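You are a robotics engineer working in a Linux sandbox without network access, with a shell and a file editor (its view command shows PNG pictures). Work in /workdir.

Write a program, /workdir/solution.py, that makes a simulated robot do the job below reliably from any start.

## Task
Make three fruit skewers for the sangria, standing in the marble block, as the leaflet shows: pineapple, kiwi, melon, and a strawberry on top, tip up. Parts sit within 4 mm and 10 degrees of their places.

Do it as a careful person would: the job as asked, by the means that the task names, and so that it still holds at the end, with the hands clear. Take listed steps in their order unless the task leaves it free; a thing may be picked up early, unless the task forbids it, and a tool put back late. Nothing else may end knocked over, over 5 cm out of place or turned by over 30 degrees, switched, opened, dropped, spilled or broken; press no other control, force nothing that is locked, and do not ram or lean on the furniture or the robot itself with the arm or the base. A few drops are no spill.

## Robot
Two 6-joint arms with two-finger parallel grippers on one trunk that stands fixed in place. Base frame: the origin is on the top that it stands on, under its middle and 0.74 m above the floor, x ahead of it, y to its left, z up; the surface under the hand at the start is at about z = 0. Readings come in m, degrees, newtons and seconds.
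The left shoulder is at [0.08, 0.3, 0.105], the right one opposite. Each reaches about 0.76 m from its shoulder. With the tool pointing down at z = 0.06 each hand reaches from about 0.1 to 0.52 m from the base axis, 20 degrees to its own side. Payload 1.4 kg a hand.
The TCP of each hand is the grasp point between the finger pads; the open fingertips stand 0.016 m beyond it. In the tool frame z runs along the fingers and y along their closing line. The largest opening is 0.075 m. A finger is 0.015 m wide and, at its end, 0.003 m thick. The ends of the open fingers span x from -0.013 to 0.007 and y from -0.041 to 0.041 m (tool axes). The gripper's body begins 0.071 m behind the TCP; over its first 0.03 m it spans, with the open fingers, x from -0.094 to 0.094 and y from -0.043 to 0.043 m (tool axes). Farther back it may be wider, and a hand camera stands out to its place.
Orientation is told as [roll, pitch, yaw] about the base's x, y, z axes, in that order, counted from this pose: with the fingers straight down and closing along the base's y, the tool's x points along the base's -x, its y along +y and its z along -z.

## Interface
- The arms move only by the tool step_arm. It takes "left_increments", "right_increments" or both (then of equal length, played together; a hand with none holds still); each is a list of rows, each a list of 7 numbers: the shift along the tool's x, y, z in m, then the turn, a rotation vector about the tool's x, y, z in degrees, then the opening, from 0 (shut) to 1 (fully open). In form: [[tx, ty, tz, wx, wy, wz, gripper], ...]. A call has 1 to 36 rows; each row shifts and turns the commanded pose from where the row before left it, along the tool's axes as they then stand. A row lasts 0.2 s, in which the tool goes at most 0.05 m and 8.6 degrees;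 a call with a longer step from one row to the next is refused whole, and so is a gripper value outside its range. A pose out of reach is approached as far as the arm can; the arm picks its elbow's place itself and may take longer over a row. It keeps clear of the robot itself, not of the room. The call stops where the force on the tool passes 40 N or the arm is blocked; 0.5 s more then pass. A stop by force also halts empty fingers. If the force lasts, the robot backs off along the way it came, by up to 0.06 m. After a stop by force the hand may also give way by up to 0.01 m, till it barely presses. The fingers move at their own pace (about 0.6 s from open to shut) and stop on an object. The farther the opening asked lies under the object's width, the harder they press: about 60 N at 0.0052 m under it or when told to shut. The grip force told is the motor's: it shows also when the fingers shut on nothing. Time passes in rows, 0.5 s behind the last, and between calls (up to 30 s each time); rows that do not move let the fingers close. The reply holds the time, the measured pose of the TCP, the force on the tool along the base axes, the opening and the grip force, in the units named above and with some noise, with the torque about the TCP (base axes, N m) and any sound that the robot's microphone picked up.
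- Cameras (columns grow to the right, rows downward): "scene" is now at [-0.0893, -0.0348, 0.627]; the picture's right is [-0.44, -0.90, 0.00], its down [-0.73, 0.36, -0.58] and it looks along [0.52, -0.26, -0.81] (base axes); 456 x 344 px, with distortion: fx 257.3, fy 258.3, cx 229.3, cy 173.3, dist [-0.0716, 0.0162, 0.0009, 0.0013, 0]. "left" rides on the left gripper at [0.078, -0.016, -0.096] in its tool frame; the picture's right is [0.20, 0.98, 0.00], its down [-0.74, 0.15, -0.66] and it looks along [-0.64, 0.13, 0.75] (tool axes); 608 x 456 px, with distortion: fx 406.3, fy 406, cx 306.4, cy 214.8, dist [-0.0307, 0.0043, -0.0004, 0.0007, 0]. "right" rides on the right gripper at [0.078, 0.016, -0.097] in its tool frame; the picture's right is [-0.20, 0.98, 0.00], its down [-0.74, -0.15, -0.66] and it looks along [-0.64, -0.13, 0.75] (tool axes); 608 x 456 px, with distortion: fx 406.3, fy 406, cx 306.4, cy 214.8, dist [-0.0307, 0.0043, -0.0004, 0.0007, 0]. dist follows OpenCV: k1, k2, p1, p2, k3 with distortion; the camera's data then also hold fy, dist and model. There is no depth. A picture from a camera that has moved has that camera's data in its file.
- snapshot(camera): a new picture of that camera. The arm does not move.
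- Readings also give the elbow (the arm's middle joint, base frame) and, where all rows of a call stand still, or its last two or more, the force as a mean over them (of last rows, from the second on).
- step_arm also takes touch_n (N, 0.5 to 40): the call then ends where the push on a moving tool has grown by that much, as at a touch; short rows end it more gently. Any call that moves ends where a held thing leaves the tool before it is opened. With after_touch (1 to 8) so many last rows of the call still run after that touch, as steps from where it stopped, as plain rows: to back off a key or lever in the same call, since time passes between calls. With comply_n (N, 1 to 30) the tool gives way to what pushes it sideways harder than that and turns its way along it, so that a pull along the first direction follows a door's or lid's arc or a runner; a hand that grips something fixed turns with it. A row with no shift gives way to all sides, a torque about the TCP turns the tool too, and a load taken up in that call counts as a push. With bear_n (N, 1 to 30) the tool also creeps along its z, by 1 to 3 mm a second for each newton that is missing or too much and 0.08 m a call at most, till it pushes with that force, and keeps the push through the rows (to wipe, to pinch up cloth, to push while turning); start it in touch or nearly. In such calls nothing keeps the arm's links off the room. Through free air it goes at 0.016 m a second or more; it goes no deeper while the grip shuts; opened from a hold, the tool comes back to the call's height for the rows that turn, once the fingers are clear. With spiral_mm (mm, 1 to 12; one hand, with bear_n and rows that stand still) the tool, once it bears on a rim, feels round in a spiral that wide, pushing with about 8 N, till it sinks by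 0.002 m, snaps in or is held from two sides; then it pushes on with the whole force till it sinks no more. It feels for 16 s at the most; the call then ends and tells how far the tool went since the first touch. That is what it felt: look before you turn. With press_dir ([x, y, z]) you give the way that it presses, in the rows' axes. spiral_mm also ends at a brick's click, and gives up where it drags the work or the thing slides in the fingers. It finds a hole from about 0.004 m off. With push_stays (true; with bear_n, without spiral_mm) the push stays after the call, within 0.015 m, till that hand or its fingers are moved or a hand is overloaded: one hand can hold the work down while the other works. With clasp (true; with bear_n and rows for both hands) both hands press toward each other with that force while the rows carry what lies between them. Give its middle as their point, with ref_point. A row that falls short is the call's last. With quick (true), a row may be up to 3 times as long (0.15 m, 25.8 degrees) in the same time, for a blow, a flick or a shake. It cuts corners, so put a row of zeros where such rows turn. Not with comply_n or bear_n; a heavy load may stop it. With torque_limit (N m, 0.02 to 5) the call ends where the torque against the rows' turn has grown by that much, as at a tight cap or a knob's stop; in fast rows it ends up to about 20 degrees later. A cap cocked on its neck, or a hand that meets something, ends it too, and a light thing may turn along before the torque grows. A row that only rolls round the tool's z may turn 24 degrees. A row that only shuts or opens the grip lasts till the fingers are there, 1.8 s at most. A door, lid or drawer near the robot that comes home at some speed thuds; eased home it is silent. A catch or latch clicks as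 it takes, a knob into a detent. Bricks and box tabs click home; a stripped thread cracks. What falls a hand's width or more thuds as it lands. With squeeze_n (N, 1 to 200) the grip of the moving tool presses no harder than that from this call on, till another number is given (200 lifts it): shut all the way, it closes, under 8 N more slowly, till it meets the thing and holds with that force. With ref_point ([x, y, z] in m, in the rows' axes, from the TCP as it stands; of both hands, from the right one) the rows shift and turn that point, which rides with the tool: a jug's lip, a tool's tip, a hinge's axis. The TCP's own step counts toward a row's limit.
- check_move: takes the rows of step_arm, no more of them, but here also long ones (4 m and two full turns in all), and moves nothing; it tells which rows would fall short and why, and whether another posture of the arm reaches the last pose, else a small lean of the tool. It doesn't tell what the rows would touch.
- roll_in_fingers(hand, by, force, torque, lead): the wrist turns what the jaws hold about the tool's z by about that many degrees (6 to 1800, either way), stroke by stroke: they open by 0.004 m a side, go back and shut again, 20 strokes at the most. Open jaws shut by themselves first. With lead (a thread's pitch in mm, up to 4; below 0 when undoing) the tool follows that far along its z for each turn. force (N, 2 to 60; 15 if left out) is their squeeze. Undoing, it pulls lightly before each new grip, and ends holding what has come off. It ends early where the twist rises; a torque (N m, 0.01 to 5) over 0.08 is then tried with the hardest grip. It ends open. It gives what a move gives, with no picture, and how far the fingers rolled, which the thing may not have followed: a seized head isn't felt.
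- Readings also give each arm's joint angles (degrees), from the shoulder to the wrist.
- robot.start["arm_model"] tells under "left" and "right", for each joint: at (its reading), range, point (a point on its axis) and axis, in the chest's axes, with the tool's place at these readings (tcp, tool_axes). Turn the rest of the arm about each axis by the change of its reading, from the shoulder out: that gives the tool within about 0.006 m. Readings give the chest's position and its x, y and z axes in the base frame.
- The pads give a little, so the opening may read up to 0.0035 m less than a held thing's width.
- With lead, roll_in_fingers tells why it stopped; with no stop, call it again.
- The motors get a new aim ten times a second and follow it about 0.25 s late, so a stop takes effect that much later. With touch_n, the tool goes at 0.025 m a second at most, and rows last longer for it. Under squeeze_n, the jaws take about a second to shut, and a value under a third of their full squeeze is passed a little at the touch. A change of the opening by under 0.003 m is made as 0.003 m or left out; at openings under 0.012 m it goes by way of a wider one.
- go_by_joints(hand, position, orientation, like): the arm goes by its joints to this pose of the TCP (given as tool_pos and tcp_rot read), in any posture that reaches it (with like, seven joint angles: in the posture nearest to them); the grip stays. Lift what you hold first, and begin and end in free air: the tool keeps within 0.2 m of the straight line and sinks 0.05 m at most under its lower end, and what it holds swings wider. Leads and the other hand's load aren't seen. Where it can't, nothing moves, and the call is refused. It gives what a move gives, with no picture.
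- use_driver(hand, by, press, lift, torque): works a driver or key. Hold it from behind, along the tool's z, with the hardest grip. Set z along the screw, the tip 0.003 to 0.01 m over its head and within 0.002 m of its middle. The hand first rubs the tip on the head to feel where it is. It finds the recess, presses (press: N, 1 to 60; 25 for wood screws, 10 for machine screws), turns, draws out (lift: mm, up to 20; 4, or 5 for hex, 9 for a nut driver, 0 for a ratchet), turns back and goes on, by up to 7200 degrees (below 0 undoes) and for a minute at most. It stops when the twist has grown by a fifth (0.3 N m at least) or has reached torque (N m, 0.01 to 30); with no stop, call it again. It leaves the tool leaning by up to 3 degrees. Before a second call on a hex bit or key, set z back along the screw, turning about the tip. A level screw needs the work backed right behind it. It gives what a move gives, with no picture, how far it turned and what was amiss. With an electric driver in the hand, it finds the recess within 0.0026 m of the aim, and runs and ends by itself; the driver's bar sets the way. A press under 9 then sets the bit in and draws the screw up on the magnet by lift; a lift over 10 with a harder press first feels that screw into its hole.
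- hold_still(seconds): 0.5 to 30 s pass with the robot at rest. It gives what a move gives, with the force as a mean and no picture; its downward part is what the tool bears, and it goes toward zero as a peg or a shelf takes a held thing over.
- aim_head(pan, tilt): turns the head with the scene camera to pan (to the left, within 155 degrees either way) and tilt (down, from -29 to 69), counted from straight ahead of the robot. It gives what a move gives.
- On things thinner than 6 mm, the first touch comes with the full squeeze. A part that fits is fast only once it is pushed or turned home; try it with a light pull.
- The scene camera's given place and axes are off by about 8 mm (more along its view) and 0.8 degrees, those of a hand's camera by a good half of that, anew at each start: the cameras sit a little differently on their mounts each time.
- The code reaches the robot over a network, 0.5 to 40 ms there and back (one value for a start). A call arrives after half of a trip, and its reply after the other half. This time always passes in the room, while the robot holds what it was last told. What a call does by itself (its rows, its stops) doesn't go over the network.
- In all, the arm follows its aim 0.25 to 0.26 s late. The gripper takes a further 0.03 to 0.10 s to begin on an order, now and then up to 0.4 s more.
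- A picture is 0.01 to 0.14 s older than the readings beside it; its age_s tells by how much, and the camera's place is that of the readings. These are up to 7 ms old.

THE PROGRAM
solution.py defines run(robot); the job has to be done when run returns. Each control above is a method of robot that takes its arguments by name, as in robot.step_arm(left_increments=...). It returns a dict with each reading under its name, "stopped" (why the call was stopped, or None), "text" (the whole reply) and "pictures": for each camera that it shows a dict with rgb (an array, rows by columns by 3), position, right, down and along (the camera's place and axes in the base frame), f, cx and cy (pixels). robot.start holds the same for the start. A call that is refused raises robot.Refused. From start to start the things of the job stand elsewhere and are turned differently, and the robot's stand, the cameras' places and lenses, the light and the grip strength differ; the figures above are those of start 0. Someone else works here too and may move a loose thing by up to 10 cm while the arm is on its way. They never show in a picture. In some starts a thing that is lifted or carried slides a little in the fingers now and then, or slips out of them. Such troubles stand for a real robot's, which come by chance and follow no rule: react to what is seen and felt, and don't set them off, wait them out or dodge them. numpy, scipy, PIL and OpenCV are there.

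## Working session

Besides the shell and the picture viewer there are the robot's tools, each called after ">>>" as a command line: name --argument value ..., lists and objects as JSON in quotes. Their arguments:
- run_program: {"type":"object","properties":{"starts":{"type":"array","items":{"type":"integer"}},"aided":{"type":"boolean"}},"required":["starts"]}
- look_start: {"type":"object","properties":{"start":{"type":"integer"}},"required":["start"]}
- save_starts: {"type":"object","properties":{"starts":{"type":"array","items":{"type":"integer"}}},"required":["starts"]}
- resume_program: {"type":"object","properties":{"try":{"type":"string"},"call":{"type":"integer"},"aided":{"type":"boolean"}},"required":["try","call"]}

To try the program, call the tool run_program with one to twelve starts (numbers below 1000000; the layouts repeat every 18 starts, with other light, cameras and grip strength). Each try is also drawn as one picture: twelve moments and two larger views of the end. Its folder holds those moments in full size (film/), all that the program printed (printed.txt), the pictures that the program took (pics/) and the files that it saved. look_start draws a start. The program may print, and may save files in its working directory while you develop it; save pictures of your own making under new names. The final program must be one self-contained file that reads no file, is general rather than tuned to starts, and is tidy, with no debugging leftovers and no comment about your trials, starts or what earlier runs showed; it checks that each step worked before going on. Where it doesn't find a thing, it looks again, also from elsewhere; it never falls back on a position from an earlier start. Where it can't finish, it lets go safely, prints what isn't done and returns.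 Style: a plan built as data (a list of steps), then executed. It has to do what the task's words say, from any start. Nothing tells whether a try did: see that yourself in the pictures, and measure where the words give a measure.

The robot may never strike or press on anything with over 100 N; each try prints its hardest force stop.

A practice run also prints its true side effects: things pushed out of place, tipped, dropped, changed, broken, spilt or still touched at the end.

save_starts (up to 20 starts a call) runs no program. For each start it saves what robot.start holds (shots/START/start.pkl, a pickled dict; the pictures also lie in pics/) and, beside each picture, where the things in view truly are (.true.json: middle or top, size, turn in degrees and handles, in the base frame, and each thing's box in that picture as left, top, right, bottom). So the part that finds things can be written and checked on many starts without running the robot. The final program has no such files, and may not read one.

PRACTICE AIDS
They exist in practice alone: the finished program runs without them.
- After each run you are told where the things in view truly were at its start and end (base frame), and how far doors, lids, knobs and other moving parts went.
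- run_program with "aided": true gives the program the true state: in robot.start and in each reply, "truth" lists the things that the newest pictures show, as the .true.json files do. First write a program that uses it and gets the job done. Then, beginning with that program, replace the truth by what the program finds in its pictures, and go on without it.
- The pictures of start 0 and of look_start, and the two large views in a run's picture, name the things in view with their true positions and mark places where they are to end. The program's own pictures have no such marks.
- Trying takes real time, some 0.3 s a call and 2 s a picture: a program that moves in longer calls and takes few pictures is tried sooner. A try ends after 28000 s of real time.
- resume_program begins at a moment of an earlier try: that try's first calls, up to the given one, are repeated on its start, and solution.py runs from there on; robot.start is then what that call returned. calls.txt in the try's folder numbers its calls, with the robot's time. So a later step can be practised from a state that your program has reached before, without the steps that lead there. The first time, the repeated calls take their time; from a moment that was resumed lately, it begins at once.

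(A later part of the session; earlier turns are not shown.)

```bash
cd /workdir && cat dev/src/30_vision.py dev/src/35_topview.py
```

```text
# ---------------------------------------------------------------- vision

# Hue, its tolerance (degrees), and the saturations between which a pixel begins to count.
PAINTS = {'pineapple': (-77, 11, 0.50, 0.9), 'kiwi': (-104, 15, 0.12, 0.4),
          'melon': (-48, 11, 0.47, 0.7), 'strawberry': (-8, 20, 0.25, 0.7), 'plate': (130, 25, 0.1, 0.25)}
GREY, TABLE = np.array([0.03, -0.04]), np.array([0.26, -0.42])

Outline = namedtuple('Outline', 'pixels normals flow whole')
Fit = namedtuple('Fit', 'pose information share edges paint')


def lookup(image, pixels):
    """Bilinear samples of an image at an (m, n, 2) array of pixels."""
    return cv2.remap(image, pixels.astype(np.float32), None, cv2.INTER_LINEAR)


def blur(image, sigma):
    return cv2.GaussianBlur(image, (0, 0), sigma)


def camera_pose(data):
    return rigid(square_up([data['right'], data['down'], data['along']]), data['position'])


class Lens:
    """What a camera, whose frame is eye, would see."""

    def __init__(self, data, eye):
        self.eye, self.dist = eye, np.array(data.get('dist', np.zeros(5)), float)
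        self.focal = np.array([data['f'], data.get('fy', data['f'])], float)
        self.middle = np.array([data['cx'], data['cy']], float)
        self.size = np.array(np.shape(data['rgb'])[1::-1])

    def project(self, points):
        """Pixels of points given in the camera's axes."""
        flat = points[..., :2] / points[..., 2:].clip(1e-3)
        x, y = flat[..., 0], flat[..., 1]
        k1, k2, p1, p2, k3 = self.dist
        rr = (x * x + y * y).clip(max=3)
        radial = 1 + rr * (k1 + rr * (k2 + rr * k3))
        bent = np.stack([x * radial + 2 * p1 * x * y + p2 * (rr + 2 * x * x),
                         y * radial + 2 * p2 * x * y + p1 * (rr + 2 * y * y)], -1)
        return bent * self.focal + self.middle

    def inside(self, pixels, border=4):
        return ((pixels > border) & (pixels < self.size - 1 - border)).all(-1)

    def outline(self, shape, place, blockers, spacing=3.0):
        """The visible outline of a shape at a place, and how its pixels flow when the shape moves."""
        view = inverse(self.eye.pose) @ place
        points, tangents = [np.zeros((0, 3))], [np.zeros((0, 3))]
        for cloud in shape.drawn:
            seen = carry(view, cloud)
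            ahead = seen[:, 2] > 0.45 * norm(seen, axis=1)
            cloud, seen = cloud[ahead], seen[ahead]
            if len(cloud) < 4:
                continue
            flat = seen[:, :2] / seen[:, 2:] * self.focal
            a = cv2.convexHull(flat.astype(np.float32), returnPoints=False).ravel()
            b = np.roll(a, -1)
            ends = np.r_[0, np.cumsum(norm(flat[b] - flat[a], axis=1))]
            step = np.clip(spacing, ends[-1] / 300, ends[-1] / 12)
            along = np.arange(step / 2, ends[-1], step)
            k = np.searchsorted(ends, along) - 1
            t, a, b = (along - ends[k]) / np.diff(ends)[k], a[k], b[k]
            t = t * seen[a, 2] / (t * seen[a, 2] + (1 - t) * seen[b, 2])
            tangents.append(cloud[b] - cloud[a])
            points.append(cloud[a] + t[:, None] * tangents[-1])
        points, tangents = np.vstack(points), np.vstack(tangents)
        pixels = self.project(carry(view, points))
        shown, eye = self.inside(pixels), inverse(view)[:3, 3]
        for solid in shape.solids:
            shown[shown] = ~solid.hides(eye, points[shown], -0.3 * MM)
        for solid, where in blockers:
            relative = inverse(where) @ place
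            shown[shown] = ~solid.hides(carry(relative, eye), carry(relative, points[shown]), 0.7 * MM)
        whole, points, pixels = len(points), points[shown], pixels[shown]
        nudged = self.project(carry(view, points[:, None] + 1e-5 * np.eye(3)))
        slide = np.swapaxes(nudged - pixels[:, None], 1, 2) / 1e-5
        along = np.einsum('nij,nj->ni', slide, tangents[shown])
        normals = along[:, ::-1] * (1, -1) / norm(along, axis=1, keepdims=True)
        flow = np.concatenate([slide, np.cross(points[:, None], slide)], 2)
        flow[..., 5] *= not shape.round
        return Outline(pixels, normals, flow, whole)

    def blockers(self, shape, place, things):
        """The solids of other things that may stand between the camera and the shape."""
        eye, hull = self.eye.pose[:3, 3], np.vstack([solid.points for solid in shape.solids])
        middle = (hull.min(0) + hull.max(0)) / 2
        ray, reach = carry(place, middle) - eye, norm(hull - middle, axis=1).max() + 0.02
        found = []
        for thing in things:
            where = thing.pose
            for solid in thing.shape.solids:
                offset = carry(where, solid.centre) - eye
                nearest = ray * np.clip(offset @ ray / (ray @ ray), 0, 1)
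                if norm(offset - nearest) < solid.radius + reach and solid.distance(carry(inverse(where), eye)) > MM:
                    found.append((solid, where))
        return found


class Picture(Lens):
    """What a camera saw."""

    def __init__(self, data, eye):
        super().__init__(data, eye)
        self.rgb = blur(np.asarray(data['rgb'], np.float32), 0.7)
        self.light = self.rgb.mean(2)
        logs = np.log(self.rgb + 8)
        self.chroma = logs[..., ::2] - logs[..., 1:2] - GREY.astype(np.float32)
        self.colour = (2 * self.rgb - self.light[..., None]) / np.float32(np.sqrt(3))
        dx, dy = (cv2.Sobel(self.colour, cv2.CV_32F, *order, scale=1 / 8) for order in ((1, 0), (0, 1)))
        doubled = np.stack([(dx * dx - dy * dy).sum(2), 2 * (dx * dy).sum(2)], -1)
        self.grain = doubled / (norm(doubled, axis=2) + (0.04 * (self.light + 30)) ** 2)[..., None]
        self.maps = {}

    def paint(self, name):
        """How much each pixel (0 to 1) has the colour of the named shape."""
        if name not in self.maps:
            self.maps[name] = np.zeros_like(self.light)
            if name in PAINTS:
                hue, width, pale, full = PAINTS[name]
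                off = wrap(heading(self.chroma) - hue * DEG) / (width * DEG)
                strength = ((norm(self.chroma, axis=2) - pale) / (full - pale)).clip(0, 1)
                self.maps[name] = (np.exp(-off ** 4 / 4) * strength).astype(np.float32)
        return self.maps[name]

    def search(self, shape, outline, cov, random):
        """The likeliest change of pose within cov, by annealing a swarm over edge and colour maps."""
        values, vectors = np.linalg.eigh(cov)
        root = vectors * np.sqrt(values.clip(0))
        pixels, normals, flow = (part[::1 + len(outline.pixels) // 110] for part in outline[:3])
        flow = flow @ root
        across = np.einsum('ni,nij->nj', normals, flow)
        stiffness = across.T @ across / len(across)
        reach = float(np.sqrt(np.trace(stiffness)))
        if reach < 0.8:
            return np.zeros(6)
        doubled = np.stack([normals[:, 0] ** 2 - normals[:, 1] ** 2, 2 * normals[:, 0] * normals[:, 1]], 1)
        swarm = random.normal(0, 1.4, (int(np.clip(150 * reach, 300, 3000)), 6))
        for level in [4] * (reach > 14) + [2] * (reach > 5) + [1, 1, 0.5]:
            if (shape.name, level) not in self.maps:
                layers = np.dstack([self.grain, self.paint(shape.name)]).astype(np.float32)
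                self.maps[shape.name, level] = blur(layers, level)
            layers = self.maps[shape.name, level]
            at = pixels + (swarm @ flow.reshape(-1, 6).T).reshape(len(swarm), -1, 2)
            score = (lookup(layers, at)[..., :2] * doubled).sum(2).mean(1)
            if shape.name in PAINTS:
                score += (lookup(layers, at - 3 * normals) - lookup(layers, at + 3 * normals))[..., 2].mean(1)
            best = swarm[np.argsort(0.004 * (swarm ** 2).sum(1) - score)[:40]]
            stride = np.linalg.cholesky(np.linalg.inv(stiffness / level ** 2 + 3 * np.eye(6)))
            swarm = np.vstack([best, np.repeat(best, 20, 0) + random.normal(size=(800, 6)) @ stride.T])
        return root @ best[0]

    def edges(self, outline, reach):
        """Offset of the nearest clear edge along each normal, and whether there is one."""
        steps = np.arange(-reach - 1, reach + 1.01, 0.5)
        at = outline.pixels[:, None] + steps[:, None] * outline.normals[:, None]
        profile = lookup(self.colour, at)
        slope = norm(profile[:, 2:] - profile[:, :-2], axis=2)
        left, peak, right = slope[:, :-2], slope[:, 1:-1], slope[:, 2:]
        floor = 0.018 * (lookup(self.light, at)[:, 2:-2] + 30)
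        nx, ny = outline.normals.T[..., None]
        grain = lookup(self.grain, at[:, 2:-2])
        square = grain[..., 0] * (nx * nx - ny * ny) + grain[..., 1] * 2 * nx * ny > 0.5 * norm(grain, axis=2)
        worth = np.sqrt(peak) * np.exp(-(steps[2:-2] / reach) ** 2)
        worth *= (peak >= left) & (peak >= right) & (peak > floor) & square
        pick = np.arange(len(worth)), worth.argmax(1)
        bend = np.minimum(left - 2 * peak + right, -1e-6)[pick]
        return steps[2:-2][pick[1]] + 0.25 * ((left - right)[pick] / bend).clip(-1, 1), worth[pick] > 0

    def fit(self, shape, guess, cov, things, random):
        """Where the shape is near the guess, with the information that its edges give; None if it is hidden."""
        blockers = self.blockers(shape, guess, things)
        outline = self.outline(shape, guess, blockers)
        if len(outline.pixels) < 14:
            return None
        moved = self.search(shape, outline, cov, random)
        prior = np.diag([0] * 6 + [1 / 0.35 ** 2, 1 / 0.15 ** 2, 1 / 0.15 ** 2])
        prior[:6, :6] = np.linalg.inv(cov + spread(0.02, 0.02, 0.02, 0.02, 0.02, 0.02))
        state = np.r_[moved, 0, 0, 0]
        for reach in (4, 3, 2.5):
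            linear = state[:6].copy()
            place = guess @ pose(linear[:3], linear[3:])
            outline = self.outline(shape, place, blockers)
            if len(outline.pixels) < 14:
                return None
            offsets, found = self.edges(outline, reach)
            rows = np.c_[np.einsum('ni,nij->nj', outline.normals, outline.flow), np.ones(len(found)), outline.normals]
            offsets = offsets + rows[:, :6] @ linear
            for tolerance in (reach / 2, 1.0, 0.7, 0.6):
                weight = found / (1 + ((offsets - rows @ state) / tolerance) ** 2) / 0.7 ** 2
                data, pull = rows.T * weight @ rows, rows.T * weight @ offsets
                state = np.linalg.solve(data + prior, pull)
        matched = found & (abs(offsets - rows @ state) < 1)
        unbias = data[:6, 6:] @ np.linalg.inv(data[6:, 6:] + prior[6:, 6:])
        information, pull = data[:6, :6] - unbias @ data[6:, :6], pull[:6] - unbias @ pull[6:]
        error = np.linalg.solve(information + 1e-3 * prior[:6, :6], pull + 1e-3 * prior[:6, :6] @ state[:6])
        core = outline.pixels - 3 * outline.normals
        paint = lookup(self.paint(shape.name), core[None]).mean() if shape.name in PAINTS else 1.0
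        return Fit(guess @ pose(state[:3], state[3:6]), (information, error), matched.mean(), matched.sum(), paint)


class TopView:
    """A picture laid flat on the table, for finding things of unknown place; balls hide parts of it."""

    CELL = 5 * MM

    def __init__(self, picture, height, balls=()):
        self.picture, eye = picture, picture.eye.pose
        x, y = np.meshgrid(np.arange(-0.05, 0.66, self.CELL), np.arange(-0.85, 0.85, self.CELL), indexing='ij')
        self.points = np.stack([x, y, np.full_like(x, height)], -1)
        seen = carry(inverse(eye), self.points)
        rays, self.pixels = seen / norm(seen, axis=2, keepdims=True), picture.project(seen)
        self.valid = picture.inside(self.pixels, 0) & (rays[..., 2] > 0.5)
        for *centre, radius in balls:
            centre = carry(inverse(eye), centre)
            self.valid &= rays @ centre < np.sqrt(max(centre @ centre - radius ** 2, 0))

    def layer(self, image):
        return lookup(image.astype(np.float32), self.pixels) * self.valid

    def peaks(self, score, least, apart):
        """Cells of the local maxima, best first."""
        size = 2 * int(apart / self.CELL) + 1
        cells = np.argwhere((score >= cv2.dilate(score, np.ones((size, size)))) & (score > least) & self.valid)
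        return sorted(map(tuple, cells), key=lambda cell: -score[cell])

    def fruit(self, shape):
        """(score, point) of the blobs that have the fruit's colour and size; those on a plate score higher."""
        paint = self.layer(self.picture.paint(shape.name))
        score = blur(paint, 7 * MM / self.CELL) - 1.3 * blur(paint, 24 * MM / self.CELL)
        plate = blur(self.layer(self.picture.paint('plate')), 24 * MM / self.CELL)
        return [(score[cell] + plate[cell], self.points[cell]) for cell in self.peaks(score, 0.06, 0.025)]

    def stands(self, shape):
        """(score, pose) of the colourless bars that have the block's or the holder's size and shade."""
        picture = self.picture
        wood = self.layer(norm(picture.chroma - (TABLE - GREY), axis=2) < 0.2)
        shade = self.layer(picture.light)
        shade /= np.median(shade[wood > 0.9]) if wood.max() > 0.9 else 128
        grey = ((0.36 - self.layer(norm(picture.chroma, axis=2))) / 0.16).clip(0, 1) * self.valid
        body = grey * ((shade - 0.7) / 0.25 if shape is BLOCK else (0.85 - shade) / 0.3).clip(0, 1)
        half = shape.solids[0].points.max(0)[:2]
        grid = np.stack(np.meshgrid(*[np.arange(-30, 31) * self.CELL] * 2, indexing='ij'), -1)
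        yaws, scores = np.arange(0, 180, 6) * DEG, []
        for yaw in yaws:
            beyond = (abs(grid @ pose(turn=yaw * UP)[:2, :2]) - half).max(2)
            inner, outer = (mask / mask.sum() for mask in (beyond < 0, (beyond > 0.012) & (beyond < 0.032)))
            scores.append(cv2.filter2D(body, -1, inner - 0.7 * outer) + 0.3 * cv2.filter2D(wood, -1, outer - inner))
        best, turn = np.max(scores, 0), yaws[np.argmax(scores, 0)]
        return [(best[cell], pose(self.points[cell] * (1, 1, 0), turn[cell] * UP))
                for cell in self.peaks(best, 0.3, 0.06)]
```

```bash
cd /workdir && cat dev/src/40_arm.py dev/src/50_space.py
```

```text
# ---------------------------------------------------------------- arms

JOINTS = [0, 1, 3, 4, 5, 6]
DEAD_BAND = np.array([0.27, 0.13, 0.56, 0.42, 0.48, 0.33]) * DEG
BAND_PER_TORQUE = np.array([0, 0.085, 0, 0, 0, 0]) * DEG
SLACK = 0.12 * DEG
FULL_OPENING = 75 * MM
LINK_RADIUS = 0.04
STALLED = 3.3 * MM
ELBOW_LEAST = 25 * DEG
PARKED = np.radians([-128, 22, 57, 72, 90, 0])
SLID = spread(3, 0.6, 3, 4, 10, 4)

Body = namedtuple('Body', 'shape pose')


def chain(steps, angles):
    """Frames of the six links and the tool, for joint angles (..., 6)."""
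    spin = np.zeros(angles.shape + (4, 4)) + np.eye(4)
    spin[..., 0, 0] = spin[..., 1, 1] = np.cos(angles)
    spin[..., 1, 0] = np.sin(angles)
    spin[..., 0, 1] = -spin[..., 1, 0]
    frames = np.zeros(angles.shape[:-1] + (7, 4, 4))
    frames[..., :6, :, :] = steps[:6] @ spin
    frames[..., 6, :, :] = steps[6]
    for i in range(1, 7):
        frames[..., i, :, :] = frames[..., i - 1, :, :] @ frames[..., i, :, :]
    return frames


def joint_jacobian(frames, point=None):
    """Shift of a point (the TCP if none is given) and turn of the tool, per joint angle."""
    point = frames[..., 6:, :3, 3] if point is None else point
    axes = frames[..., :6, :3, 2]
    return np.swapaxes(np.concatenate([np.cross(axes, point - frames[..., :6, :3, 3]), axes], -1), -1, -2)


def gap(T, goal):
    """Shift and turn from pose(s) T to the goal, in the room's axes."""
    turn = rotation_vector(goal[..., :3, :3] @ np.swapaxes(T[..., :3, :3], -1, -2))
    return np.concatenate([goal[..., :3, 3] - T[..., :3, 3], turn], -1)


def link_centres(frames):
    """Centres of the balls that stand for an arm's links, from the shoulder to the wrist."""
    joints, share = frames[..., :3, 3], np.linspace(0, 1, 8)[:, None]
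    links = [joints[..., k:k + 1, :] * (1 - share) + joints[..., k + 1:k + 2, :] * share for k in (1, 2)]
    return np.concatenate(links + [joints[..., 4:6, :]], -2)


class Kinematics:
    """One arm as its readings describe it (nominal), and as the belief corrects it."""

    def __init__(self, belief, start, side):
        self.belief, self.side = belief, side
        model = start['arm_model'][side]
        chest = rigid(square_up(start['chest axes']), start['chest position'])
        self.zero = np.radians(model['at'])[JOINTS]
        self.low, self.high = np.radians(model['range'])[JOINTS].T
        self.low[2] = ELBOW_LEAST
        homes = [rigid(Rotation.align_vectors([model['axis'][j]], [UP])[0].as_matrix(), model['point'][j])
                 for j in JOINTS]
        homes = chest @ np.array(homes + [rigid(square_up(model['tool_axes']), model['tcp'])])
        self.steps = inverse(np.vstack([[np.eye(4)], homes[:-1]])) @ homes
        self.shoulder, self.sense = homes[0, :3, 3], np.sign(homes[0, 2, 2])
        column = [(0, 0, z, 0.05) for z in (0.02, 0.06)] + [(0, y, -0.04, 0.06) for y in (-0.08, -0.045, 0.045, 0.08)]
        self.base = np.array(column) + (*self.shoulder[:2], 0, 0)
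        self.links = [Frame(belief, self.steps[0], spread(3, 3, 2.2, 0.7, 0.7, 1.5))]
        self.links += [Frame(belief, step, spread(0, 0, 0, 0.15, 0.15, offset))
                       for step, offset in zip(self.steps[1:], (1.2, 1.2, 2.5, 1.5, 2.8))]
        errors = [((0, 0, 0, 0.5, 0.3, 0), (0, 0.05, 0.05, 0.2, 0.3, 0.3)),
                  ((-0.12, -0.02, -0.01, -0.02, -0.05, -0.03), (0.06, 0.04, 0.04, 0.04, 0.05, 0.05)),
                  ((0,) * 6, (0, 0.02, 0.02, 0.06, 0.1, 0.05)), ((0,) * 6, (0.04,) * 6)]
        self.errors = [Unknown(belief, np.radians(mean), np.diag(np.radians(sigma) ** 2)) for mean, sigma in errors]
        self.flex, self.play, self.droop, self.jitter = self.errors
        corners = lathe([(-33, 33), (33, 33)], sides=12)
        self.upper_arm = Shape('arm', [Solid(np.vstack([corners, corners + self.steps[2, :3, 3]]))], *[None] * 5)
        self.slack, self.q = np.zeros(6), self.angles(start)
        mount = inverse(self.nominal(self.q)) @ camera_pose(start['pictures'][side])
        self.eye = Frame(belief, mount, spread(3, 3, 4, 0.4, 0.4, 0.4), self)

    def nominal(self, q):
        return chain(self.steps, q - self.zero)[..., 6, :, :]

    def angles(self, reply):
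        """Joint angles, made finer with the tool's read pose."""
        q = np.radians(reply[self.side + '_joint angles'])[JOINTS]
        turned = Rotation.from_euler('xyz', reply[self.side + '_tcp_rot'], degrees=True).as_matrix()
        read = rigid(turned @ pointing(0, 0), reply[self.side + '_tool_pos'])
        frames, weight = chain(self.steps, q - self.zero), 1 / np.repeat([0.1 * MM, 0.04 * DEG], 3)
        rows = np.vstack([joint_jacobian(frames) * weight[:, None], np.eye(6) / (0.035 * DEG)])
        return q + np.linalg.lstsq(rows, np.r_[gap(frames[6], read) * weight, np.zeros(6)], rcond=None)[0]

    def causes(self, q):
        """What each joint's error grows with: gravity's torque, the last motion, the side it hangs on."""
        frames = chain(self.steps, q - self.zero)
        axes, points = frames[..., :6, :2, 2], frames[..., :6, :2, 3]
        hand = (frames[..., 6, :2, :] @ (-0.04, 0, -0.09, 1))[..., None, :]
        centres = np.concatenate([points[..., :1, :], (points[..., 1:3, :] + points[..., 2:4, :]) / 2,
                                  points[..., 4:, :], hand], -2)
        weights = np.triu(np.tile([0, 1.3, 1.0, 0.45, 0.35, 0.6], (6, 1))) * 9.81
        lever = weights @ centres - weights.sum(1)[:, None] * points
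        torque = lever[..., 0] * axes[..., 1] - lever[..., 1] * axes[..., 0]
        return torque, self.slack, np.tanh(torque / 0.05), 1.0

    def frames(self, q):
        """True frames of the links and the tool at the readings q."""
        slip = sum(error.value * cause for error, cause in zip(self.errors, self.causes(q)))
        return chain(np.array([link.value for link in self.links] + [self.steps[6]]), q + slip - self.zero)

    def tool(self, q):
        return self.frames(q)[..., 6, :, :]

    @property
    def pose(self):
        return self.tool(self.q)

    @property
    def balls(self):
        return np.vstack([self.base, np.pad(link_centres(self.frames(self.q)), ((0, 0), (0, 1)), constant_values=LINK_RADIUS)])

    @property
    def limb(self):
        """The upper arm, which may stand in the way of the hand's camera."""
        return Body(self.upper_arm, self.frames(self.q)[1])

    def twists(self):
        frames, out = self.frames(self.q), np.zeros((6, len(self.belief.cov)))
        for link, before in zip(self.links, [np.eye(4), *frames]):
            out[:, link.slot] = adjoint(before @ link.value)
        turning = joint_jacobian(frames, np.zeros(3))
        for error, cause in zip(self.errors, self.causes(self.q)):
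            out[:, error.slot] = turning * cause
        return out

    def solve(self, goals, seed=None):
        """Readings that put the tool at the goals, and how far (rad) they stay inside the joints' ranges."""
        if seed is None:
            seed = np.zeros(goals.shape[:-2] + (6,)) + np.radians([0, 20, 85, 50, 90, 0])
            seed[..., 0] = self.sense * heading(goals[..., :3, 3] - 0.06 * goals[..., :3, 2] - self.shoulder)
        shape, weight = goals.shape[:-2], np.array([1, 1, 1, 0.2, 0.2, 0.2])
        q, goals = (seed + np.zeros(shape + (6,))).reshape(-1, 6), goals.reshape(-1, 4, 4)
        missed, busy = np.ones(len(q)), np.ones(len(q), bool)
        for count in range(24):
            frames = self.frames(q[busy])
            error = gap(frames[:, 6], goals[busy]) * weight
            rows = np.swapaxes(joint_jacobian(frames), 1, 2) * weight
            step = np.linalg.solve(rows @ np.swapaxes(rows, 1, 2) + 1e-5 * np.eye(6), rows @ error[..., None])[..., 0]
            q[busy] = np.clip(q[busy] + step / (abs(step).max(1, keepdims=True) / 0.5).clip(1), self.low, self.high)
            before, missed[busy] = missed.copy(), norm(error, axis=1)
            busy &= (missed > 2e-5) & ((count < 7) | (missed < 0.95 * before))
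            if not busy.any():
                break
        room = np.where(missed < 2e-4, np.minimum(q - self.low, self.high - q).min(1), -1)
        return q.reshape(shape + (6,)), room.reshape(shape)

    def bearing(self, tool, point):
        """Yaw of a tool pose, counted from the way from the shoulder to a point, and its tilt."""
        return wrap(heading(tool[:3, 1]) - np.pi / 2 - heading(point - self.shoulder)), np.arcsin(-tool[2, 0])

    def passed(self, q):
        """Note that the joints went to q; their slack follows."""
        self.slack, self.q = np.clip(self.slack + (q - self.q) / SLACK, -1, 1), q
        self.jitter.value = np.zeros(6)
        self.jitter.forget(self.jitter.doubt)


class Arm(Kinematics):
    """Moves one arm. A joint stops a dead band short of its command, so commands lead by that much."""

    def __init__(self, robot, belief, side):
        super().__init__(belief, robot.start, side)
        self.robot, self.command, self.grip = robot, self.q, 1.0
        self.hand = Thing(belief, None, np.eye(4), np.zeros((6, 6)), self)
        self.lens = Lens(robot.start['pictures'][side], self.eye)
        self.load, self.calibrated, self.anchored, self.berth = None, False, False, 0.0
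        self.note(robot.start)

    def note(self, reply):
        self.passed(self.angles(reply))
        self.opening, self.squeeze = reply[self.side + '_opening'], reply[self.side + '_grasp_force']
        self.hand.shape = hand_shape(round(self.opening / MM, 1))

    def anchor(self):
        """Rows count from the commanded pose; make that known by sending the arm to where it is."""
        if self.anchored:
            return
        here, self.command = self.nominal(self.q), self.q
        angles = Rotation.from_matrix(here[:3, :3] @ pointing(0, 0)).as_euler('xyz', degrees=True)
        try:
            self.note(self.robot.go_by_joints(hand=self.side, position=here[:3, 3].tolist(), orientation=angles.tolist(),
                                              like=np.degrees(np.insert(self.q, 2, 0)).tolist()))
        except self.robot.Refused:
            pass
        self.anchored = True

    def step(self, rows, **options):
        rows = np.c_[rows[:, :3], rows[:, 3:] / DEG, np.full(len(rows), self.grip)]
        try:
            reply = self.robot.step_arm(**{self.side + '_increments': rows.tolist()}, **options)
        except self.robot.Refused as refusal:
            self.anchored = False
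            raise Trouble(f'a move of the {self.side} arm was refused: {refusal}') from refusal
        self.note(reply)
        halted = reply['stopped'] or 'out of reach' in reply['text']
        if "robot's body" in reply['text']:
            self.berth = min(self.berth + 4 * MM, 12 * MM)
        self.anchored &= not halted
        if self.load and not self.grips(self.load.shape):
            raise Trouble(f'the {self.load.shape.name} slipped out of the fingers')
        if halted:
            raise Trouble(f'the {self.side} arm was stopped: {reply["stopped"] or "out of reach"}')

    def send(self, commands):
        for first in range(0, len(commands), 36):
            part = commands[first:first + 36]
            poses = self.nominal(np.vstack([self.command, part]))
            self.command = part[-1]
            self.step(change(poses[:-1], poses[1:]))

    def sample(self, path, spacing, eased=False):
        """Points along straight joint-space legs, so spaced that no part of the hand moves farther between two."""
        fine = np.vstack([np.linspace(a, b, 2 + int(abs(b - a).max() / 0.1))[1:] for a, b in zip(path, path[1:])])
        fine = np.vstack([path[0], fine])
        poses = self.nominal(fine)
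        steps = change(poses[:-1], poses[1:])
        sizes = np.max([norm(steps[:, :3], axis=1), 0.3 * norm(steps[:, 3:], axis=1),
                        0.2 * abs(np.diff(fine, axis=0)).max(1)], 0)
        ends = np.r_[0, np.cumsum(sizes + 1e-9)]
        share = np.linspace(0, 1, 2 + int(ends[-1] / spacing * (1.35 if eased else 1)))
        along = ends[-1] * (0.3 * share + 0.7 * share ** 2 * (3 - 2 * share) if eased else share)
        return np.stack([np.interp(along, ends, joint) for joint in fine.T], 1), along

    def band(self, q):
        return DEAD_BAND + BAND_PER_TORQUE * abs(self.causes(q)[0])

    def catch_up(self, ways):
        """Joints that were just moving (the given ways) trail by their dead band; that shows where the command lies."""
        drift = self.q + ways * self.band(self.q) - self.command
        self.command = self.command + 0.7 * abs(ways) * drift.clip(-0.5 * DEG, 0.5 * DEG)

    def follow(self, legs, stride=0.033):
        """Move through legs (lists of readings), and all but rest at the end of each."""
        self.anchor()
        commands, command, last, travel = [], self.command, self.q, np.zeros(6)
        for leg in legs:
            path = self.sample([self.q, *leg], stride, eased=True)[0][1:]
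            for q, band in zip(path, self.band(path)):
                step = (q - last) * (abs(q - last) > 0.08 * DEG)
                command = np.where(step, q + band * np.sign(step), command)
                last, travel = last + step, travel * (travel * step >= 0) + step
                commands.append(command)
                self.passed(q)
            commands.append(command)
        slack = self.slack
        self.send(np.array(commands))
        self.slack = slack
        self.catch_up(np.sign(travel) * (abs(travel) > DEG))

    def straight(self, goal):
        """Readings along the straight line of the tool to the goal."""
        start = self.pose
        step = change(start, goal)
        count = 2 + int(max(norm(step[:3]) / 0.006, norm(step[3:]) / 0.03))
        share = np.linspace(0, 1, count)[1:, None]
        path, room = self.solve(start @ pose(share * step[:3], share * step[3:]), self.q)
        if room.min() < 0.2 * DEG:
            raise NoWay(f'the {self.side} arm cannot follow a straight line there')
        return path

    def creep(self, path):
        """Follow a straight path point by point, and no farther once the hand stays behind; tells how far short it ends."""
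        goal = self.tool(path[-1])[:3, 3]
        way = (goal - self.pose[:3, 3]) / norm(goal - self.pose[:3, 3])
        for q in path:
            self.follow([[q]])
            if (self.tool(q) - self.pose)[:3, 3] @ way > STALLED:
                break
        return (goal - self.pose[:3, 3]) @ way

    def nudge(self, turns):
        """Turn a little the joints that have non-zero entries."""
        self.anchor()
        ways, before = np.sign(turns), self.q
        lacking = (self.band(self.q) - (self.command - self.q) * ways).clip(0)
        backlash = self.play.value * (ways - self.slack) * abs(ways)
        self.send((self.command + turns - backlash + ways * lacking)[None])
        self.catch_up(ways * ((self.q - before) * ways > 0.1 * DEG))

    def settle(self, goal, point, tolerance, free=UP):
        """Bring a point of the tool to where it is at the goal, with few joints; errors along free count less."""
        weight = np.diag([1, 1, 1, 0.012, 0.012, 0.012])
        weight[:3, :3] -= 0.7 * np.outer(free, free)
        unfollowed = np.zeros(3)
        for count in range(8):
            frames = self.frames(self.q)
            error = weight @ gap(frames[6] @ pose(point), goal @ pose(point))
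            unfollowed += error[:3] * (count > 0)
            if norm(error[:3]) < tolerance or norm(unfollowed) > 4.5 * MM:
                break
            rows = weight @ joint_jacobian(frames, carry(frames[6], point))
            used = np.array(list(product((0, 1), repeat=6))[1:])
            parts = rows.T * used[..., None]
            turns = np.linalg.solve(parts @ np.swapaxes(parts, 1, 2) + 2e-5 * np.eye(6), parts @ error[:, None])[..., 0]
            taut = (self.command - self.q) * np.sign(turns) > 0.7 * self.band(self.q)
            scatter = used * np.where(taut, 0.08, 0.16) * DEG * norm(rows, axis=0)
            best = turns[norm(np.c_[turns @ rows.T - error, scatter, 0.0045 * turns], axis=1).argmin()]
            self.nudge(best / max(1, abs(best).max() / (2 * DEG)))

    def open(self, width):
        """Set the fingers to a width; as long as they press on something, their squeeze stays limited."""
        options = {'squeeze_n': 200} if self.grip else {}
        self.grip = min(width / FULL_OPENING, 1.0)
        self.step(np.zeros((1, 6)), **options)

    def shut(self, force):
        self.grip = 0.0
        self.step(np.zeros((1, 6)), squeeze_n=force)
        self.step(np.zeros((2, 6)))

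    def grips(self, shape):
        """Whether the fingers press on something as wide as the shape."""
        return self.squeeze > 0.5 and max(0.8 * shape.width - 2 * MM, 1.5 * MM) < self.opening < shape.width + 3 * MM

    def hold(self, thing, grasp):
        """Note that the fingers have shut on a thing and centred it."""
        place = inverse(self.pose) @ thing.pose
        place[1, 3] -= carry(place, grasp.height * UP)[1]
        about = adjoint(inverse(place) @ pose(grasp.pad, (0, np.arctan2(place[0, 2], place[2, 2]), 0)))
        thing.put(place, about @ SLID @ about.T, self)
        thing.forget(about @ grasp.doubt @ about.T)
        self.load = thing


# ---------------------------------------------------------------- clearances and routes

HAND_BACK = [Solid(box((-80, 35), (-36, 36), (-101, -150))), Solid(box((-115, 35), (-36, 36), (-135, -200))),
             Solid(box((-10, 80), (-16, 16), (-104, -122)))]
CAMERA = box((-19, 19), (-17, 17), (-30, 3))
POLE = np.array([(-0.25 * z, 0, z, 0.045) for z in np.arange(0, 0.5, 0.035)])
LEAFLET_LEAN = 28 * DEG


class Space:
    """The room for one arm, with its fingers at an opening and the balls of a load (tool axes) between them.

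    Clearances have three columns: from things, from the table, and of the hand from its own arm.
    """

    def __init__(self, arm, obstacles, wall, opening, load=np.zeros((0, 4))):
        self.arm, self.obstacles, self.wall, self.load = arm, obstacles, wall, load
        self.solids = hand_shape(round(opening / MM)).solids + HAND_BACK + [Solid(carry(arm.eye.value, CAMERA))]
        self.corners = np.vstack([solid.points for solid in self.solids])
        self.margin = np.array([0.018, 0.04, 0.004] if arm.calibrated else [0.035, 0.06, 0.004])

    def clearance(self, q):
        frames, balls = self.arm.frames(q), np.vstack([self.obstacles, self.arm.base])
        tool, links = frames[:, 6], link_centres(frames)
        local = carry(inverse(tool), balls[:, :3])
        close = norm(local - (-0.02, 0, -0.08), axis=2) < 0.22
        points, gaps = local[close], np.full(close.shape, 0.2)
        gaps[close] = np.min([solid.distance(points) for solid in self.solids]
                             + [(cdist(points, self.load[:, :3]) - self.load[:, 3]).min(1, initial=0.2)], 0)
        link_gaps = cdist(links.reshape(-1, 3), self.obstacles[:, :3]) - self.obstacles[:, 3] - LINK_RADIUS
        hand = carry(tool, self.corners)
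        outer = np.concatenate([hand, carry(tool, self.load[:, :3]) - self.load[:, 3:] * UP], 1)
        wall_gaps = (self.wall - outer[..., 0]) * np.cos(LEAFLET_LEAN) + outer[..., 2] * np.sin(LEAFLET_LEAN)
        things = np.min([(gaps - balls[:, 3]).min(1), link_gaps.reshape(len(q), -1).min(1), wall_gaps.min(1)], 0)
        camera, outward = carry(tool, carry(self.arm.eye.value, [(0, 0, -0.013)])), self.arm.sense * q[:, 0]
        wrist = carry(frames[:, 5], [-0.035 * UP])[:, 0] - self.arm.shoulder
        own = np.min([norm(links[:, :8] - camera, axis=2).min(1) - 0.068, norm(links[:, :1] - hand, axis=2).min(1) - 0.06,
                      wrist[:, 0] * np.cos(outward) + wrist[:, 1] * np.sin(outward) - 0.02], 0)
        return np.c_[things, outer[..., 2].min(1) - PLATE_FLOOR, own - self.arm.berth]

    def rate(self, poses, least):
        """Readings for each row of tool poses and its cost: infinite if it is out of reach or less clear than least."""
        q, room = self.arm.solve(poses)
        room, clear = np.minimum(room, q[..., 2] - ELBOW_LEAST - 5 * DEG).min(1), np.full((len(q), 3), -1.0)
        reached = room > 1.2 * DEG
        if reached.any():
            clear[reached] = self.clearance(q[reached].reshape(-1, 6)).reshape(reached.sum(), -1, 3).min(1)
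        cost = (1 - np.c_[room, clear[:, ::2]] / (12 * DEG, 0.03, 0.02)).clip(0) ** 2 @ (2, 3, 2)
        cost += 0.5 * (q[:, -1, 4] - np.pi / 2) ** 2 + 0.3 * q[:, -1, 5] ** 2
        return q, np.where((clear > (least, MM, 0)).all(1), cost, np.inf)

    def route(self, goal, random):
        """Corners of a short path to the goal that keeps the margin, or near its ends as much as they allow."""
        arm, ends = self.arm, np.array([self.arm.q, goal])
        end_poses, end_gaps = arm.tool(ends), self.clearance(ends) - 1.5 * MM

        def free_part(a, b):
            """How far the straight way from a to b is free, and whether that is all of it."""
            q = arm.sample([a, b], 0.008)[0]
            tools = arm.tool(q)
            apart = np.stack([norm(change(end, tools) * (1, 1, 1, 0.1, 0.1, 0.1), axis=1) for end in end_poses], 1)
            needed = np.minimum((end_gaps + (apart[..., None] - (0.025, 0, 0.025)).clip(0) * (0.2, 0.4, 0.2)).min(1), margin)
            count = (self.clearance(q) >= needed).all(1).cumprod().sum()
            return q[:count], count == len(q)

        def shortened(path):
            if len(path) == 1:
                return []
            skip = next(k for k in range(len(path) - 1, 0, -1) if k == 1 or free_part(path[0], path[k])[1])
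            return [path[skip]] + shortened(path[skip:])

        trees = [[[end]] for end in ends]
        for attempt in range(300):
            side, margin = attempt % 2, self.margin * (np.interp(attempt, (30, 130), (1, 0.45)), 1, 1)
            branch = trees[side][random.integers(len(trees[side]))]
            if attempt:
                shift = random.normal((0, 0, 1, 0, 0, 0), (0.5, 0.5, 0.4, 1.5, 1.5, 3)) * random.uniform(0.03, 0.1)
                rows = joint_jacobian(arm.frames(branch[-1]))
                target = branch[-1] + np.linalg.solve(rows.T @ rows + 1e-3 * np.eye(6), rows.T @ shift)
                steps = free_part(branch[-1], target.clip(arm.low + DEG, arm.high - DEG))[0]
                if len(steps) < 3:
                    continue
                branch = branch + [steps[-1]]
                trees[side].append(branch)
            others = trees[1 - side]
            for other in [others[-1], min(others, key=lambda other: norm(other[-1] - branch[-1]))][:len(others)]:
                if free_part(branch[-1], other[-1])[1]:
                    return shortened((branch + other[::-1])[::1 - 2 * side])
        raise NoWay(f'no free way for the {arm.side} arm')
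```

```bash
cd /workdir && cat dev/src/60_scene.py
```

```text
# ---------------------------------------------------------------- the scene

ON_TABLE, IN_SLOT = spread(12, 12, 0.2, 0.05, 0.05, 4), spread(1.5, 1.5, 0.7, 5, 5, 0)
ON_PLATE = spread(8, 8, 0.8, 0.7, 0.7, 15)
IN_HOLE, ON_SKEWER = spread(0.5, 0.5, 0.7, 1.5, 1.5, 0), spread(1.2, 1.2, 1.5, 3, 3, 12)
LEAST_SHARE = {'hand': 0.6, 'block': 0.7, 'holder': 0.75, 'skewer': 0.55}
OUTLOOKS = [(0, 0), (30, 0), (-30, 0), (0, 12), (60, 0), (-55, 8)]
CALIBRATION_VIEWS = [(0, 10, 0.32), (45, 20, 0.3), (80, 0, 0.28), (0, 35, 0.27), (-45, 25, 0.3), (-80, 5, 0.28)]


class Scene:
    """What is known of the things on the table, and the moves that serve to look at them."""

    def __init__(self, robot):
        self.robot, self.belief, self.random = robot, Belief(), np.random.default_rng(1)
        self.arms = [Arm(robot, self.belief, side) for side in ('right', 'left')]
        self.head = Frame(self.belief, np.eye(4), spread(7, 7, 10, 0.8, 0.8, 0.8))
        self.outlook, self.outlooks = robot.start['head pan, tilt'], cycle(OUTLOOKS)
        self.block = self.holder = None
        self.loose, self.stacks, self.hints, self.wall = [], [[] for _ in HOLES], [], 1.0
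        self.order, self.vacated, self.failures, self.leeway = [], [], 0, 1.0

    def things(self):
        return [thing for thing in [self.block, self.holder, *self.loose, *sum(self.stacks, [])] if thing]

    def spare(self, shape):
        return [thing for thing in self.loose if thing.shape is shape]

    # ---- moving

    def space(self, arm, opening=None, load=None, without=()):
        """The room for an arm as it is, or as it would be with another opening or load (shape, place in the tool)."""
        other = self.arms[arm is self.arms[0]]
        obstacles = np.vstack([POLE, other.base] + [thing.balls for thing in self.things() if thing not in without])
        if not load and arm.load and arm.load not in without:
            load = arm.load.shape, arm.load.value
        balls = np.c_[carry(load[1], load[0].balls[:, :3]), load[0].balls[:, 3]] if load else np.zeros((0, 4))
        return Space(arm, obstacles, self.wall, opening or arm.opening, balls)

    def go(self, arm, q):
        """Take a free way to the readings q; the other arm gets out of the way first."""
        if q is not PARKED:
            self.park(self.arms[arm is self.arms[0]])
        arm.follow([[corner] for corner in self.space(arm).route(q, self.random)])

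    def park(self, arm):
        if abs(arm.q - PARKED).max() > 5 * DEG:
            self.go(arm, PARKED)

    def varied(self, costs):
        """Costs that scatter the more the oftener the step has failed, so that it is tried in other ways."""
        return costs + 1.5 * self.failures * self.random.random(costs.shape)

    def go_best(self, arm, goals, costs):
        """Go to the cheapest of the goals to which there is a way, and tell which that was."""
        for index in np.argsort(self.varied(costs))[:4]:
            if np.isfinite(costs[index]):
                try:
                    self.go(arm, goals[index])
                    return index
                except NoWay:
                    continue
        raise NoWay(f'the {arm.side} arm cannot get there')

    def draw_back(self, arm):
        """Lift the hand a little and pull it toward its shoulder, away from whatever it may be near."""
        goal = arm.pose
        outward = (goal[:3, 3] - arm.shoulder) * (1, 1, 0)
        goal[:3, 3] -= outward * max(0, 1 - 0.25 / norm(outward))
        goal[2, 3] = 0.15
        arm.follow([arm.straight(goal)])

    def advance(self, arm, space, poses, least, stride):
        """Take the tool through poses for as long as they are within reach and clear."""
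        q, costs = space.rate(np.reshape(poses, (-1, 1, 4, 4)), least)
        way = q[:np.isfinite(costs).cumprod().sum(), 0]
        if len(way):
            arm.follow([way], stride)

    def rise(self, arm):
        """Lift the hand straight up over everything, since things may not stand where they are thought to."""
        lacking = 0.19 - (arm.load or arm).pose[2, 3]
        if lacking > 0.02:
            self.advance(arm, self.space(arm), pose(np.outer(np.linspace(0.01, lacking, 12), UP)) @ arm.pose, -1, 0.02)

    def withdraw(self, arm):
        """Take the open fingers straight off what stands between them, by the way that has the most room."""
        tool = arm.pose
        ways = [tool[:3, :3] @ (np.sin(angle), 0, -np.cos(angle)) for angle in np.arange(-45, 91, 15) * DEG]
        poses = np.array([pose(np.outer((0.015, 0.03, 0.045), way)) @ tool for way in ways])
        space = self.space(arm)
        q, costs = space.rate(poses, min(3 * MM, space.clearance(arm.q[None])[0, 0] - MM))
        if np.isfinite(costs).any():
            arm.follow([q[(costs - 100 * space.clearance(q[:, 2])[:, 0]).argmin()]], 0.015)

    def view(self, arm, wanted, point, yaw=0.0, tilt=20 * DEG, distance=0.28):
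        """Point the hand's camera at a point, as nearly from the wished side as there is room for."""
        wish, latitude = np.array([yaw, tilt, distance, 0, 0]), np.array([0.5, 0.3, 0.06, 0.025, 0.03])
        space, lens = self.space(arm), arm.eye.value[:3, 3]
        for count, boldness in (700, 2.5), (3000, 5):
            strays = self.random.normal(size=(count, 5)) * np.linspace(0.1, boldness, count)[:, None]
            views = (wish + strays * latitude).clip((-2, -0.4, 0.17, -0.06, -0.015), (2, 1.0, 0.42, 0.06, 0.1))
            turns = pointing(heading(point - arm.shoulder) + views[:, 0], views[:, 1])
            rays = np.c_[np.zeros(count), views[:, 3:]] + (0.06 if arm.load else 0.035) * UP - lens
            aims = lens + views[:, 2:3] * rays / norm(rays, axis=1, keepdims=True)
            q, costs = space.rate(rigid(turns, point - np.einsum('nij,nj->ni', turns, aims))[:, None], space.margin[0])
            if np.isfinite(costs).sum() >= 5:
                break
        costs = 0.5 * costs + (((views - wish) / latitude) ** 2).sum(1)
        best = np.argsort(costs)[:np.isfinite(costs).sum()]
        best = best[::1 + len(best) // 80][:24]
        hidden = [sum((1 - self.in_sight(arm, q[index, 0], thing)) ** 2 for thing in wanted) for index in best]
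        self.go_best(arm, q[best, 0], costs[best] + 10 * np.array(hidden))

    # ---- looking

    def besides(self, thing):
        everything = [other for arm in self.arms for other in (arm.hand, arm.load, arm.limb) if other] + self.things()
        return [other for other in everything if other is not thing]

    def in_sight(self, arm, q, thing):
        """The share of a thing's outline that the hand's camera would see at the readings q."""
        here, arm.q = arm.q, q
        outline = arm.lens.outline(thing.shape, thing.pose, arm.lens.blockers(thing.shape, thing.pose, self.besides(thing)), 9)
        arm.q = here
        return len(outline.pixels) / max(outline.whole, 1)

    @staticmethod
    def blind_spot(picture, thing):
        """What one picture cannot tell of a thing's pose; fruit gives in a grip, so its size says little there."""
        shape = thing.shape
        ray = carry(inverse(thing.pose), picture.eye.pose[:3, 3]) - min(shape.height / 2, COLLAR) * UP
        cov = np.diag(np.repeat([0.2 * MM, 0.2 * MM / max(shape.height, shape.width)], 3) ** 2)
        cov[:3, :3] += np.outer(ray, ray) * (0.03 if thing.squeezed else 0.002) ** 2
        if shape is SKEWER:
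            across = np.cross(ray, UP) / norm(ray[:2])
            cov[3:, 3:] += np.outer(across, across) * DEG ** 2
        return cov

    def measure(self, picture, thing, doubting=True, least=None):
        """Find a thing in a picture and learn from it; doubting allows that it has shifted. None if it is out of sight."""
        others, jacobian, floor = self.besides(thing), thing.seen_from(picture.eye), self.blind_spot(picture, thing)
        for doubt in [share * thing.doubt for share in (0, 0.1, 1)][:3 if doubting else 1]:
            cov = jacobian @ self.belief.cov @ jacobian.T + doubt
            fit = picture.fit(thing.looks, thing.pose, 2 * (cov + floor), others, self.random)
            if fit is None:
                return None
            information, error = fit.information
            information = np.linalg.solve(np.eye(6) + information @ floor, information)
            surprise = error @ np.linalg.solve(np.eye(6) + information @ cov, information @ error)
            self.trace(thing, fit, surprise, doubt)
            enough = least or LEAST_SHARE.get(thing.shape.name, 0.76 - 0.22 * fit.paint)
            if fit.share > enough and fit.paint > 0.03 and surprise < 22:
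                thing.loosen(doubt)
                self.belief.update(jacobian, information, error)
                return True
        return False

    def measure_load(self, picture, arm):
        """Find the part in the hand, even if it has turned far in the fingers."""
        part = arm.load
        if self.measure(picture, part, least=0.68):
            return True
        pad = grasp_of(part.shape).pad
        guesses = [arm.pose @ pose(pad, (0, turn, 0)) @ pose(-pad) @ part.value for turn in np.arange(-60, 61, 12) * DEG]
        fits = [picture.fit(part.looks, guess, part.doubt, self.besides(part), self.random) for guess in guesses]
        fit = max(filter(None, fits), key=lambda fit: fit.share, default=None)
        if fit and fit.share > 0.7 and lean(inverse(part.pose) @ fit.pose) > 15 * DEG:
            part.put(inverse(arm.pose) @ fit.pose, part.doubt, arm)
        return self.measure(picture, part, least=0.47)

    def trace(self, *_):
        pass

    def look(self, arm, *wanted):
        """Take a picture with a hand's camera and measure what it shows; tells which wanted things it does not."""
        picture = self.picture = Picture(self.robot.snapshot(camera=arm.side)['pictures'][arm.side], arm.eye)
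        if not arm.calibrated:
            self.measure(picture, arm.hand, False)
        found = {arm.load: self.measure_load(picture, arm)} if arm.load else {}
        for thing in sorted({self.block, *wanted} - set(found), key=lambda thing: ((BLOCK, HOLDER, *PARTS).index(thing.shape), thing.slot.start)):
            found[thing] = self.measure(picture, thing, thing in wanted)
        back = inverse(arm.eye.pose)
        middles = {thing: carry(back, thing.point(thing.shape.height / 2)) for thing in self.things()}
        shown = [thing for thing, at in middles.items()
                 if thing not in found and picture.inside(picture.project(at)) and not self.unsure(arm, thing)]
        for thing in sorted(shown, key=lambda thing: norm(middles[thing]))[:4]:
            self.measure(picture, thing, False)
        return [thing for thing in wanted if found[thing] is False or thing is wanted[0] and not found[thing]]

    def see(self, arm, *wanted):
        missing = self.look(arm, *wanted)
        if missing:
            raise Unseen(missing[0])

    def inspect(self, arm, wanted, point, yaw=0.0, tilt=20 * DEG, distance=0.28):
        """See things round a point; if need be, from other sides too."""
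        for aside in (0, 35, -35):
            self.view(arm, wanted, point, yaw + aside * DEG, tilt, distance)
            missing = self.look(arm, *wanted)
            if not missing:
                return
        raise Unseen(missing[0])

    def unsure(self, arm, thing):
        jacobian = thing.seen_from(arm.eye)[:3]
        return np.trace(jacobian @ self.belief.cov @ jacobian.T) > (6 * MM) ** 2

    def calibrate(self, arm):
        """Learn an arm's errors from views of the block."""
        for yaw, tilt, distance in [] if arm.calibrated else CALIBRATION_VIEWS:
            self.inspect(arm, [self.block], self.block.point(BLOCK.height), yaw * DEG, tilt * DEG, distance)
        arm.calibrated = True

    def nearest_arm(self, point):
        return min(self.arms, key=lambda arm: max(norm((point - arm.shoulder)[:2]), 0.45) - 0.08 * arm.calibrated
                   + 0.01 * norm(point - arm.shoulder))

    # ---- finding

    def glance(self, pan, tilt):
        """A picture from the head, turned so far from the middle of the work; what looks like fruit is noted."""
        for arm in self.arms:
            self.park(arm)
        self.robot.aim_head(pan=float(self.outlook[0] + pan), tilt=float(min(self.outlook[1] + tilt, 68)))
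        data = self.robot.snapshot(camera='scene')['pictures']['scene']
        self.head.put(camera_pose(data), self.head.doubt)
        picture = Picture(data, self.head)
        top = TopView(picture, 0.02)
        self.hints += [(score, shape, point) for shape in FRUITS for score, point in top.fruit(shape)]
        return picture

    def locate(self, picture, shape, known):
        """The block or the holder as a picture shows it, or None; one that is known cannot have gone far."""
        if known and self.measure(picture, known, False):
            return known
        guesses = TopView(picture, 0.7 * shape.height, np.vstack([POLE] + [arm.balls for arm in self.arms])).stands(shape)
        before, riders, best, found = np.eye(4), [], 1.35, None
        if known:
            before, best = known.pose, 1.15
            riders = [Body(thing.shape, inverse(before) @ thing.pose) for thing in self.things() if thing.rides_on(known)]
            guesses = [(0.6, before)] + [guess for guess in guesses if norm(change(before, guess[1])[:3]) < 0.15]
        for score, guess in guesses[:8]:
            guess = guess @ pose(turn=np.pi * UP * (guess[:3, 0] @ before[:3, 0] < 0))
            others = [Body(rider.shape, guess @ rider.pose) for rider in riders] + [self.block] * (shape is HOLDER)
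            fit = picture.fit(shape, guess, spread(10, 10, 3, 1, 1, 5), others, self.random)
            apart = norm(guess[:2, 3] - self.block.pose[:2, 3]) if shape is HOLDER else 0
            worth = score + fit.share - 1.5 * max(0, apart - 0.3) if fit else 0
            if worth > best:
                best, found = worth, pose(fit.pose[:3, 3] * (1, 1, 0), heading(fit.pose[:3, 0]) * UP)
        if found is None:
            return None
        if not known:
            return Thing(self.belief, shape, found, ON_TABLE)
        known.put(found, ON_TABLE)
        return known

    def survey(self):
        """Find the block, and the holder as long as it is needed, with the head's camera."""
        block, holder = None, self.holder if self.holder and not self.spare(SKEWER) else None
        for outlook in OUTLOOKS:
            picture = self.glance(*outlook)
            block = block or self.locate(picture, BLOCK, self.block)
            self.block = block or self.block
            holder = holder or block and self.locate(picture, HOLDER, self.holder)
            self.holder = holder or self.holder
            if block and holder:
                self.wall = max(thing.pose[0, 3] for thing in self.things()) + 0.03
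                way = block.point(0) - self.head.pose[:3, 3]
                self.outlook = np.degrees([heading(way), np.arcsin(-way[2] / norm(way))])
                return
        raise Trouble(f'the {"holder" if block else "block"} is nowhere to be seen')

    def sight_skewers(self, arm):
        """See from two sides how the skewers stand in the holder; they may lean any way in their slots."""
        skewers = self.spare(SKEWER)
        for skewer in skewers:
            slot = min(SLOTS, key=lambda x: abs(x * MM - skewer.value[0, 3]))
            skewer.put(pose((slot * MM, 0, SLOT_FLOOR)), IN_SLOT, self.holder)
        for yaw in (35, -35) if skewers else ():
            self.inspect(arm, [self.holder, *skewers], self.holder.point(0.06), yaw * DEG, distance=0.32)

    def discover(self, picture):
        """Take up the fruit that a picture shows and that is not known yet."""
        top = TopView(picture, 0.018)
        for shape in FRUITS:
            for _, point in top.fruit(shape):
                known = [thing.pose[:3, 3] for thing in self.loose]
                if norm(point - picture.eye.pose[:3, 3]) > 0.45 or known and cdist([point], known).min() < 0.03:
                    continue
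                guesses = [pose((*point[:2], PLATE_FLOOR), yaw * DEG * UP) for yaw in ([0] if shape.round else [0, 30, 60])]
                fits = [picture.fit(shape, guess, ON_PLATE, self.things(), self.random) for guess in guesses]
                fit = max(filter(None, fits), key=lambda fit: fit.share, default=None)
                if fit and fit.share > 0.75 and fit.paint > 0.25 and fit.edges > 25:
                    place = pose((*fit.pose[:2, 3], PLATE_FLOOR), heading(fit.pose[:3, 0]) * UP)
                    self.loose.append(Thing(self.belief, shape, place, ON_PLATE))
                    if not self.measure(picture, self.loose[-1]):
                        self.loose.pop()
        self.wall = max(thing.pose[0, 3] for thing in self.things()) + 0.03

    def gather(self, shape, count):
        """Look wherever a fruit of this kind may be, until so many loose ones are known."""
        for _ in range(10):
            known = [thing.pose[:3, 3] for thing in self.things()]
            self.hints = [(score, kind, point) for score, kind, point in self.hints if cdist([point], known).min() > 0.04
                          and point[0] < self.wall + 0.12 and norm(point - self.block.point(0)) < 0.55]
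            if len(self.spare(shape)) >= count:
                return
            hints = [(score + 0.5 * (kind is shape), *point) for score, kind, point in self.hints if kind is shape or score > 0.6]
            if not hints:
                self.glance(*next(self.outlooks))
                continue
            point = np.array(max(hints)[1:])
            self.hints = [hint for hint in self.hints if norm(hint[2] - point) > 0.04]
            arm = self.nearest_arm(point)
            self.calibrate(arm)
            try:
                self.view(arm, [Body(shape, pose(point * (1, 1, 0)))], point, distance=0.3)
            except NoWay:
                continue
            self.look(arm)
            self.discover(self.picture)
```

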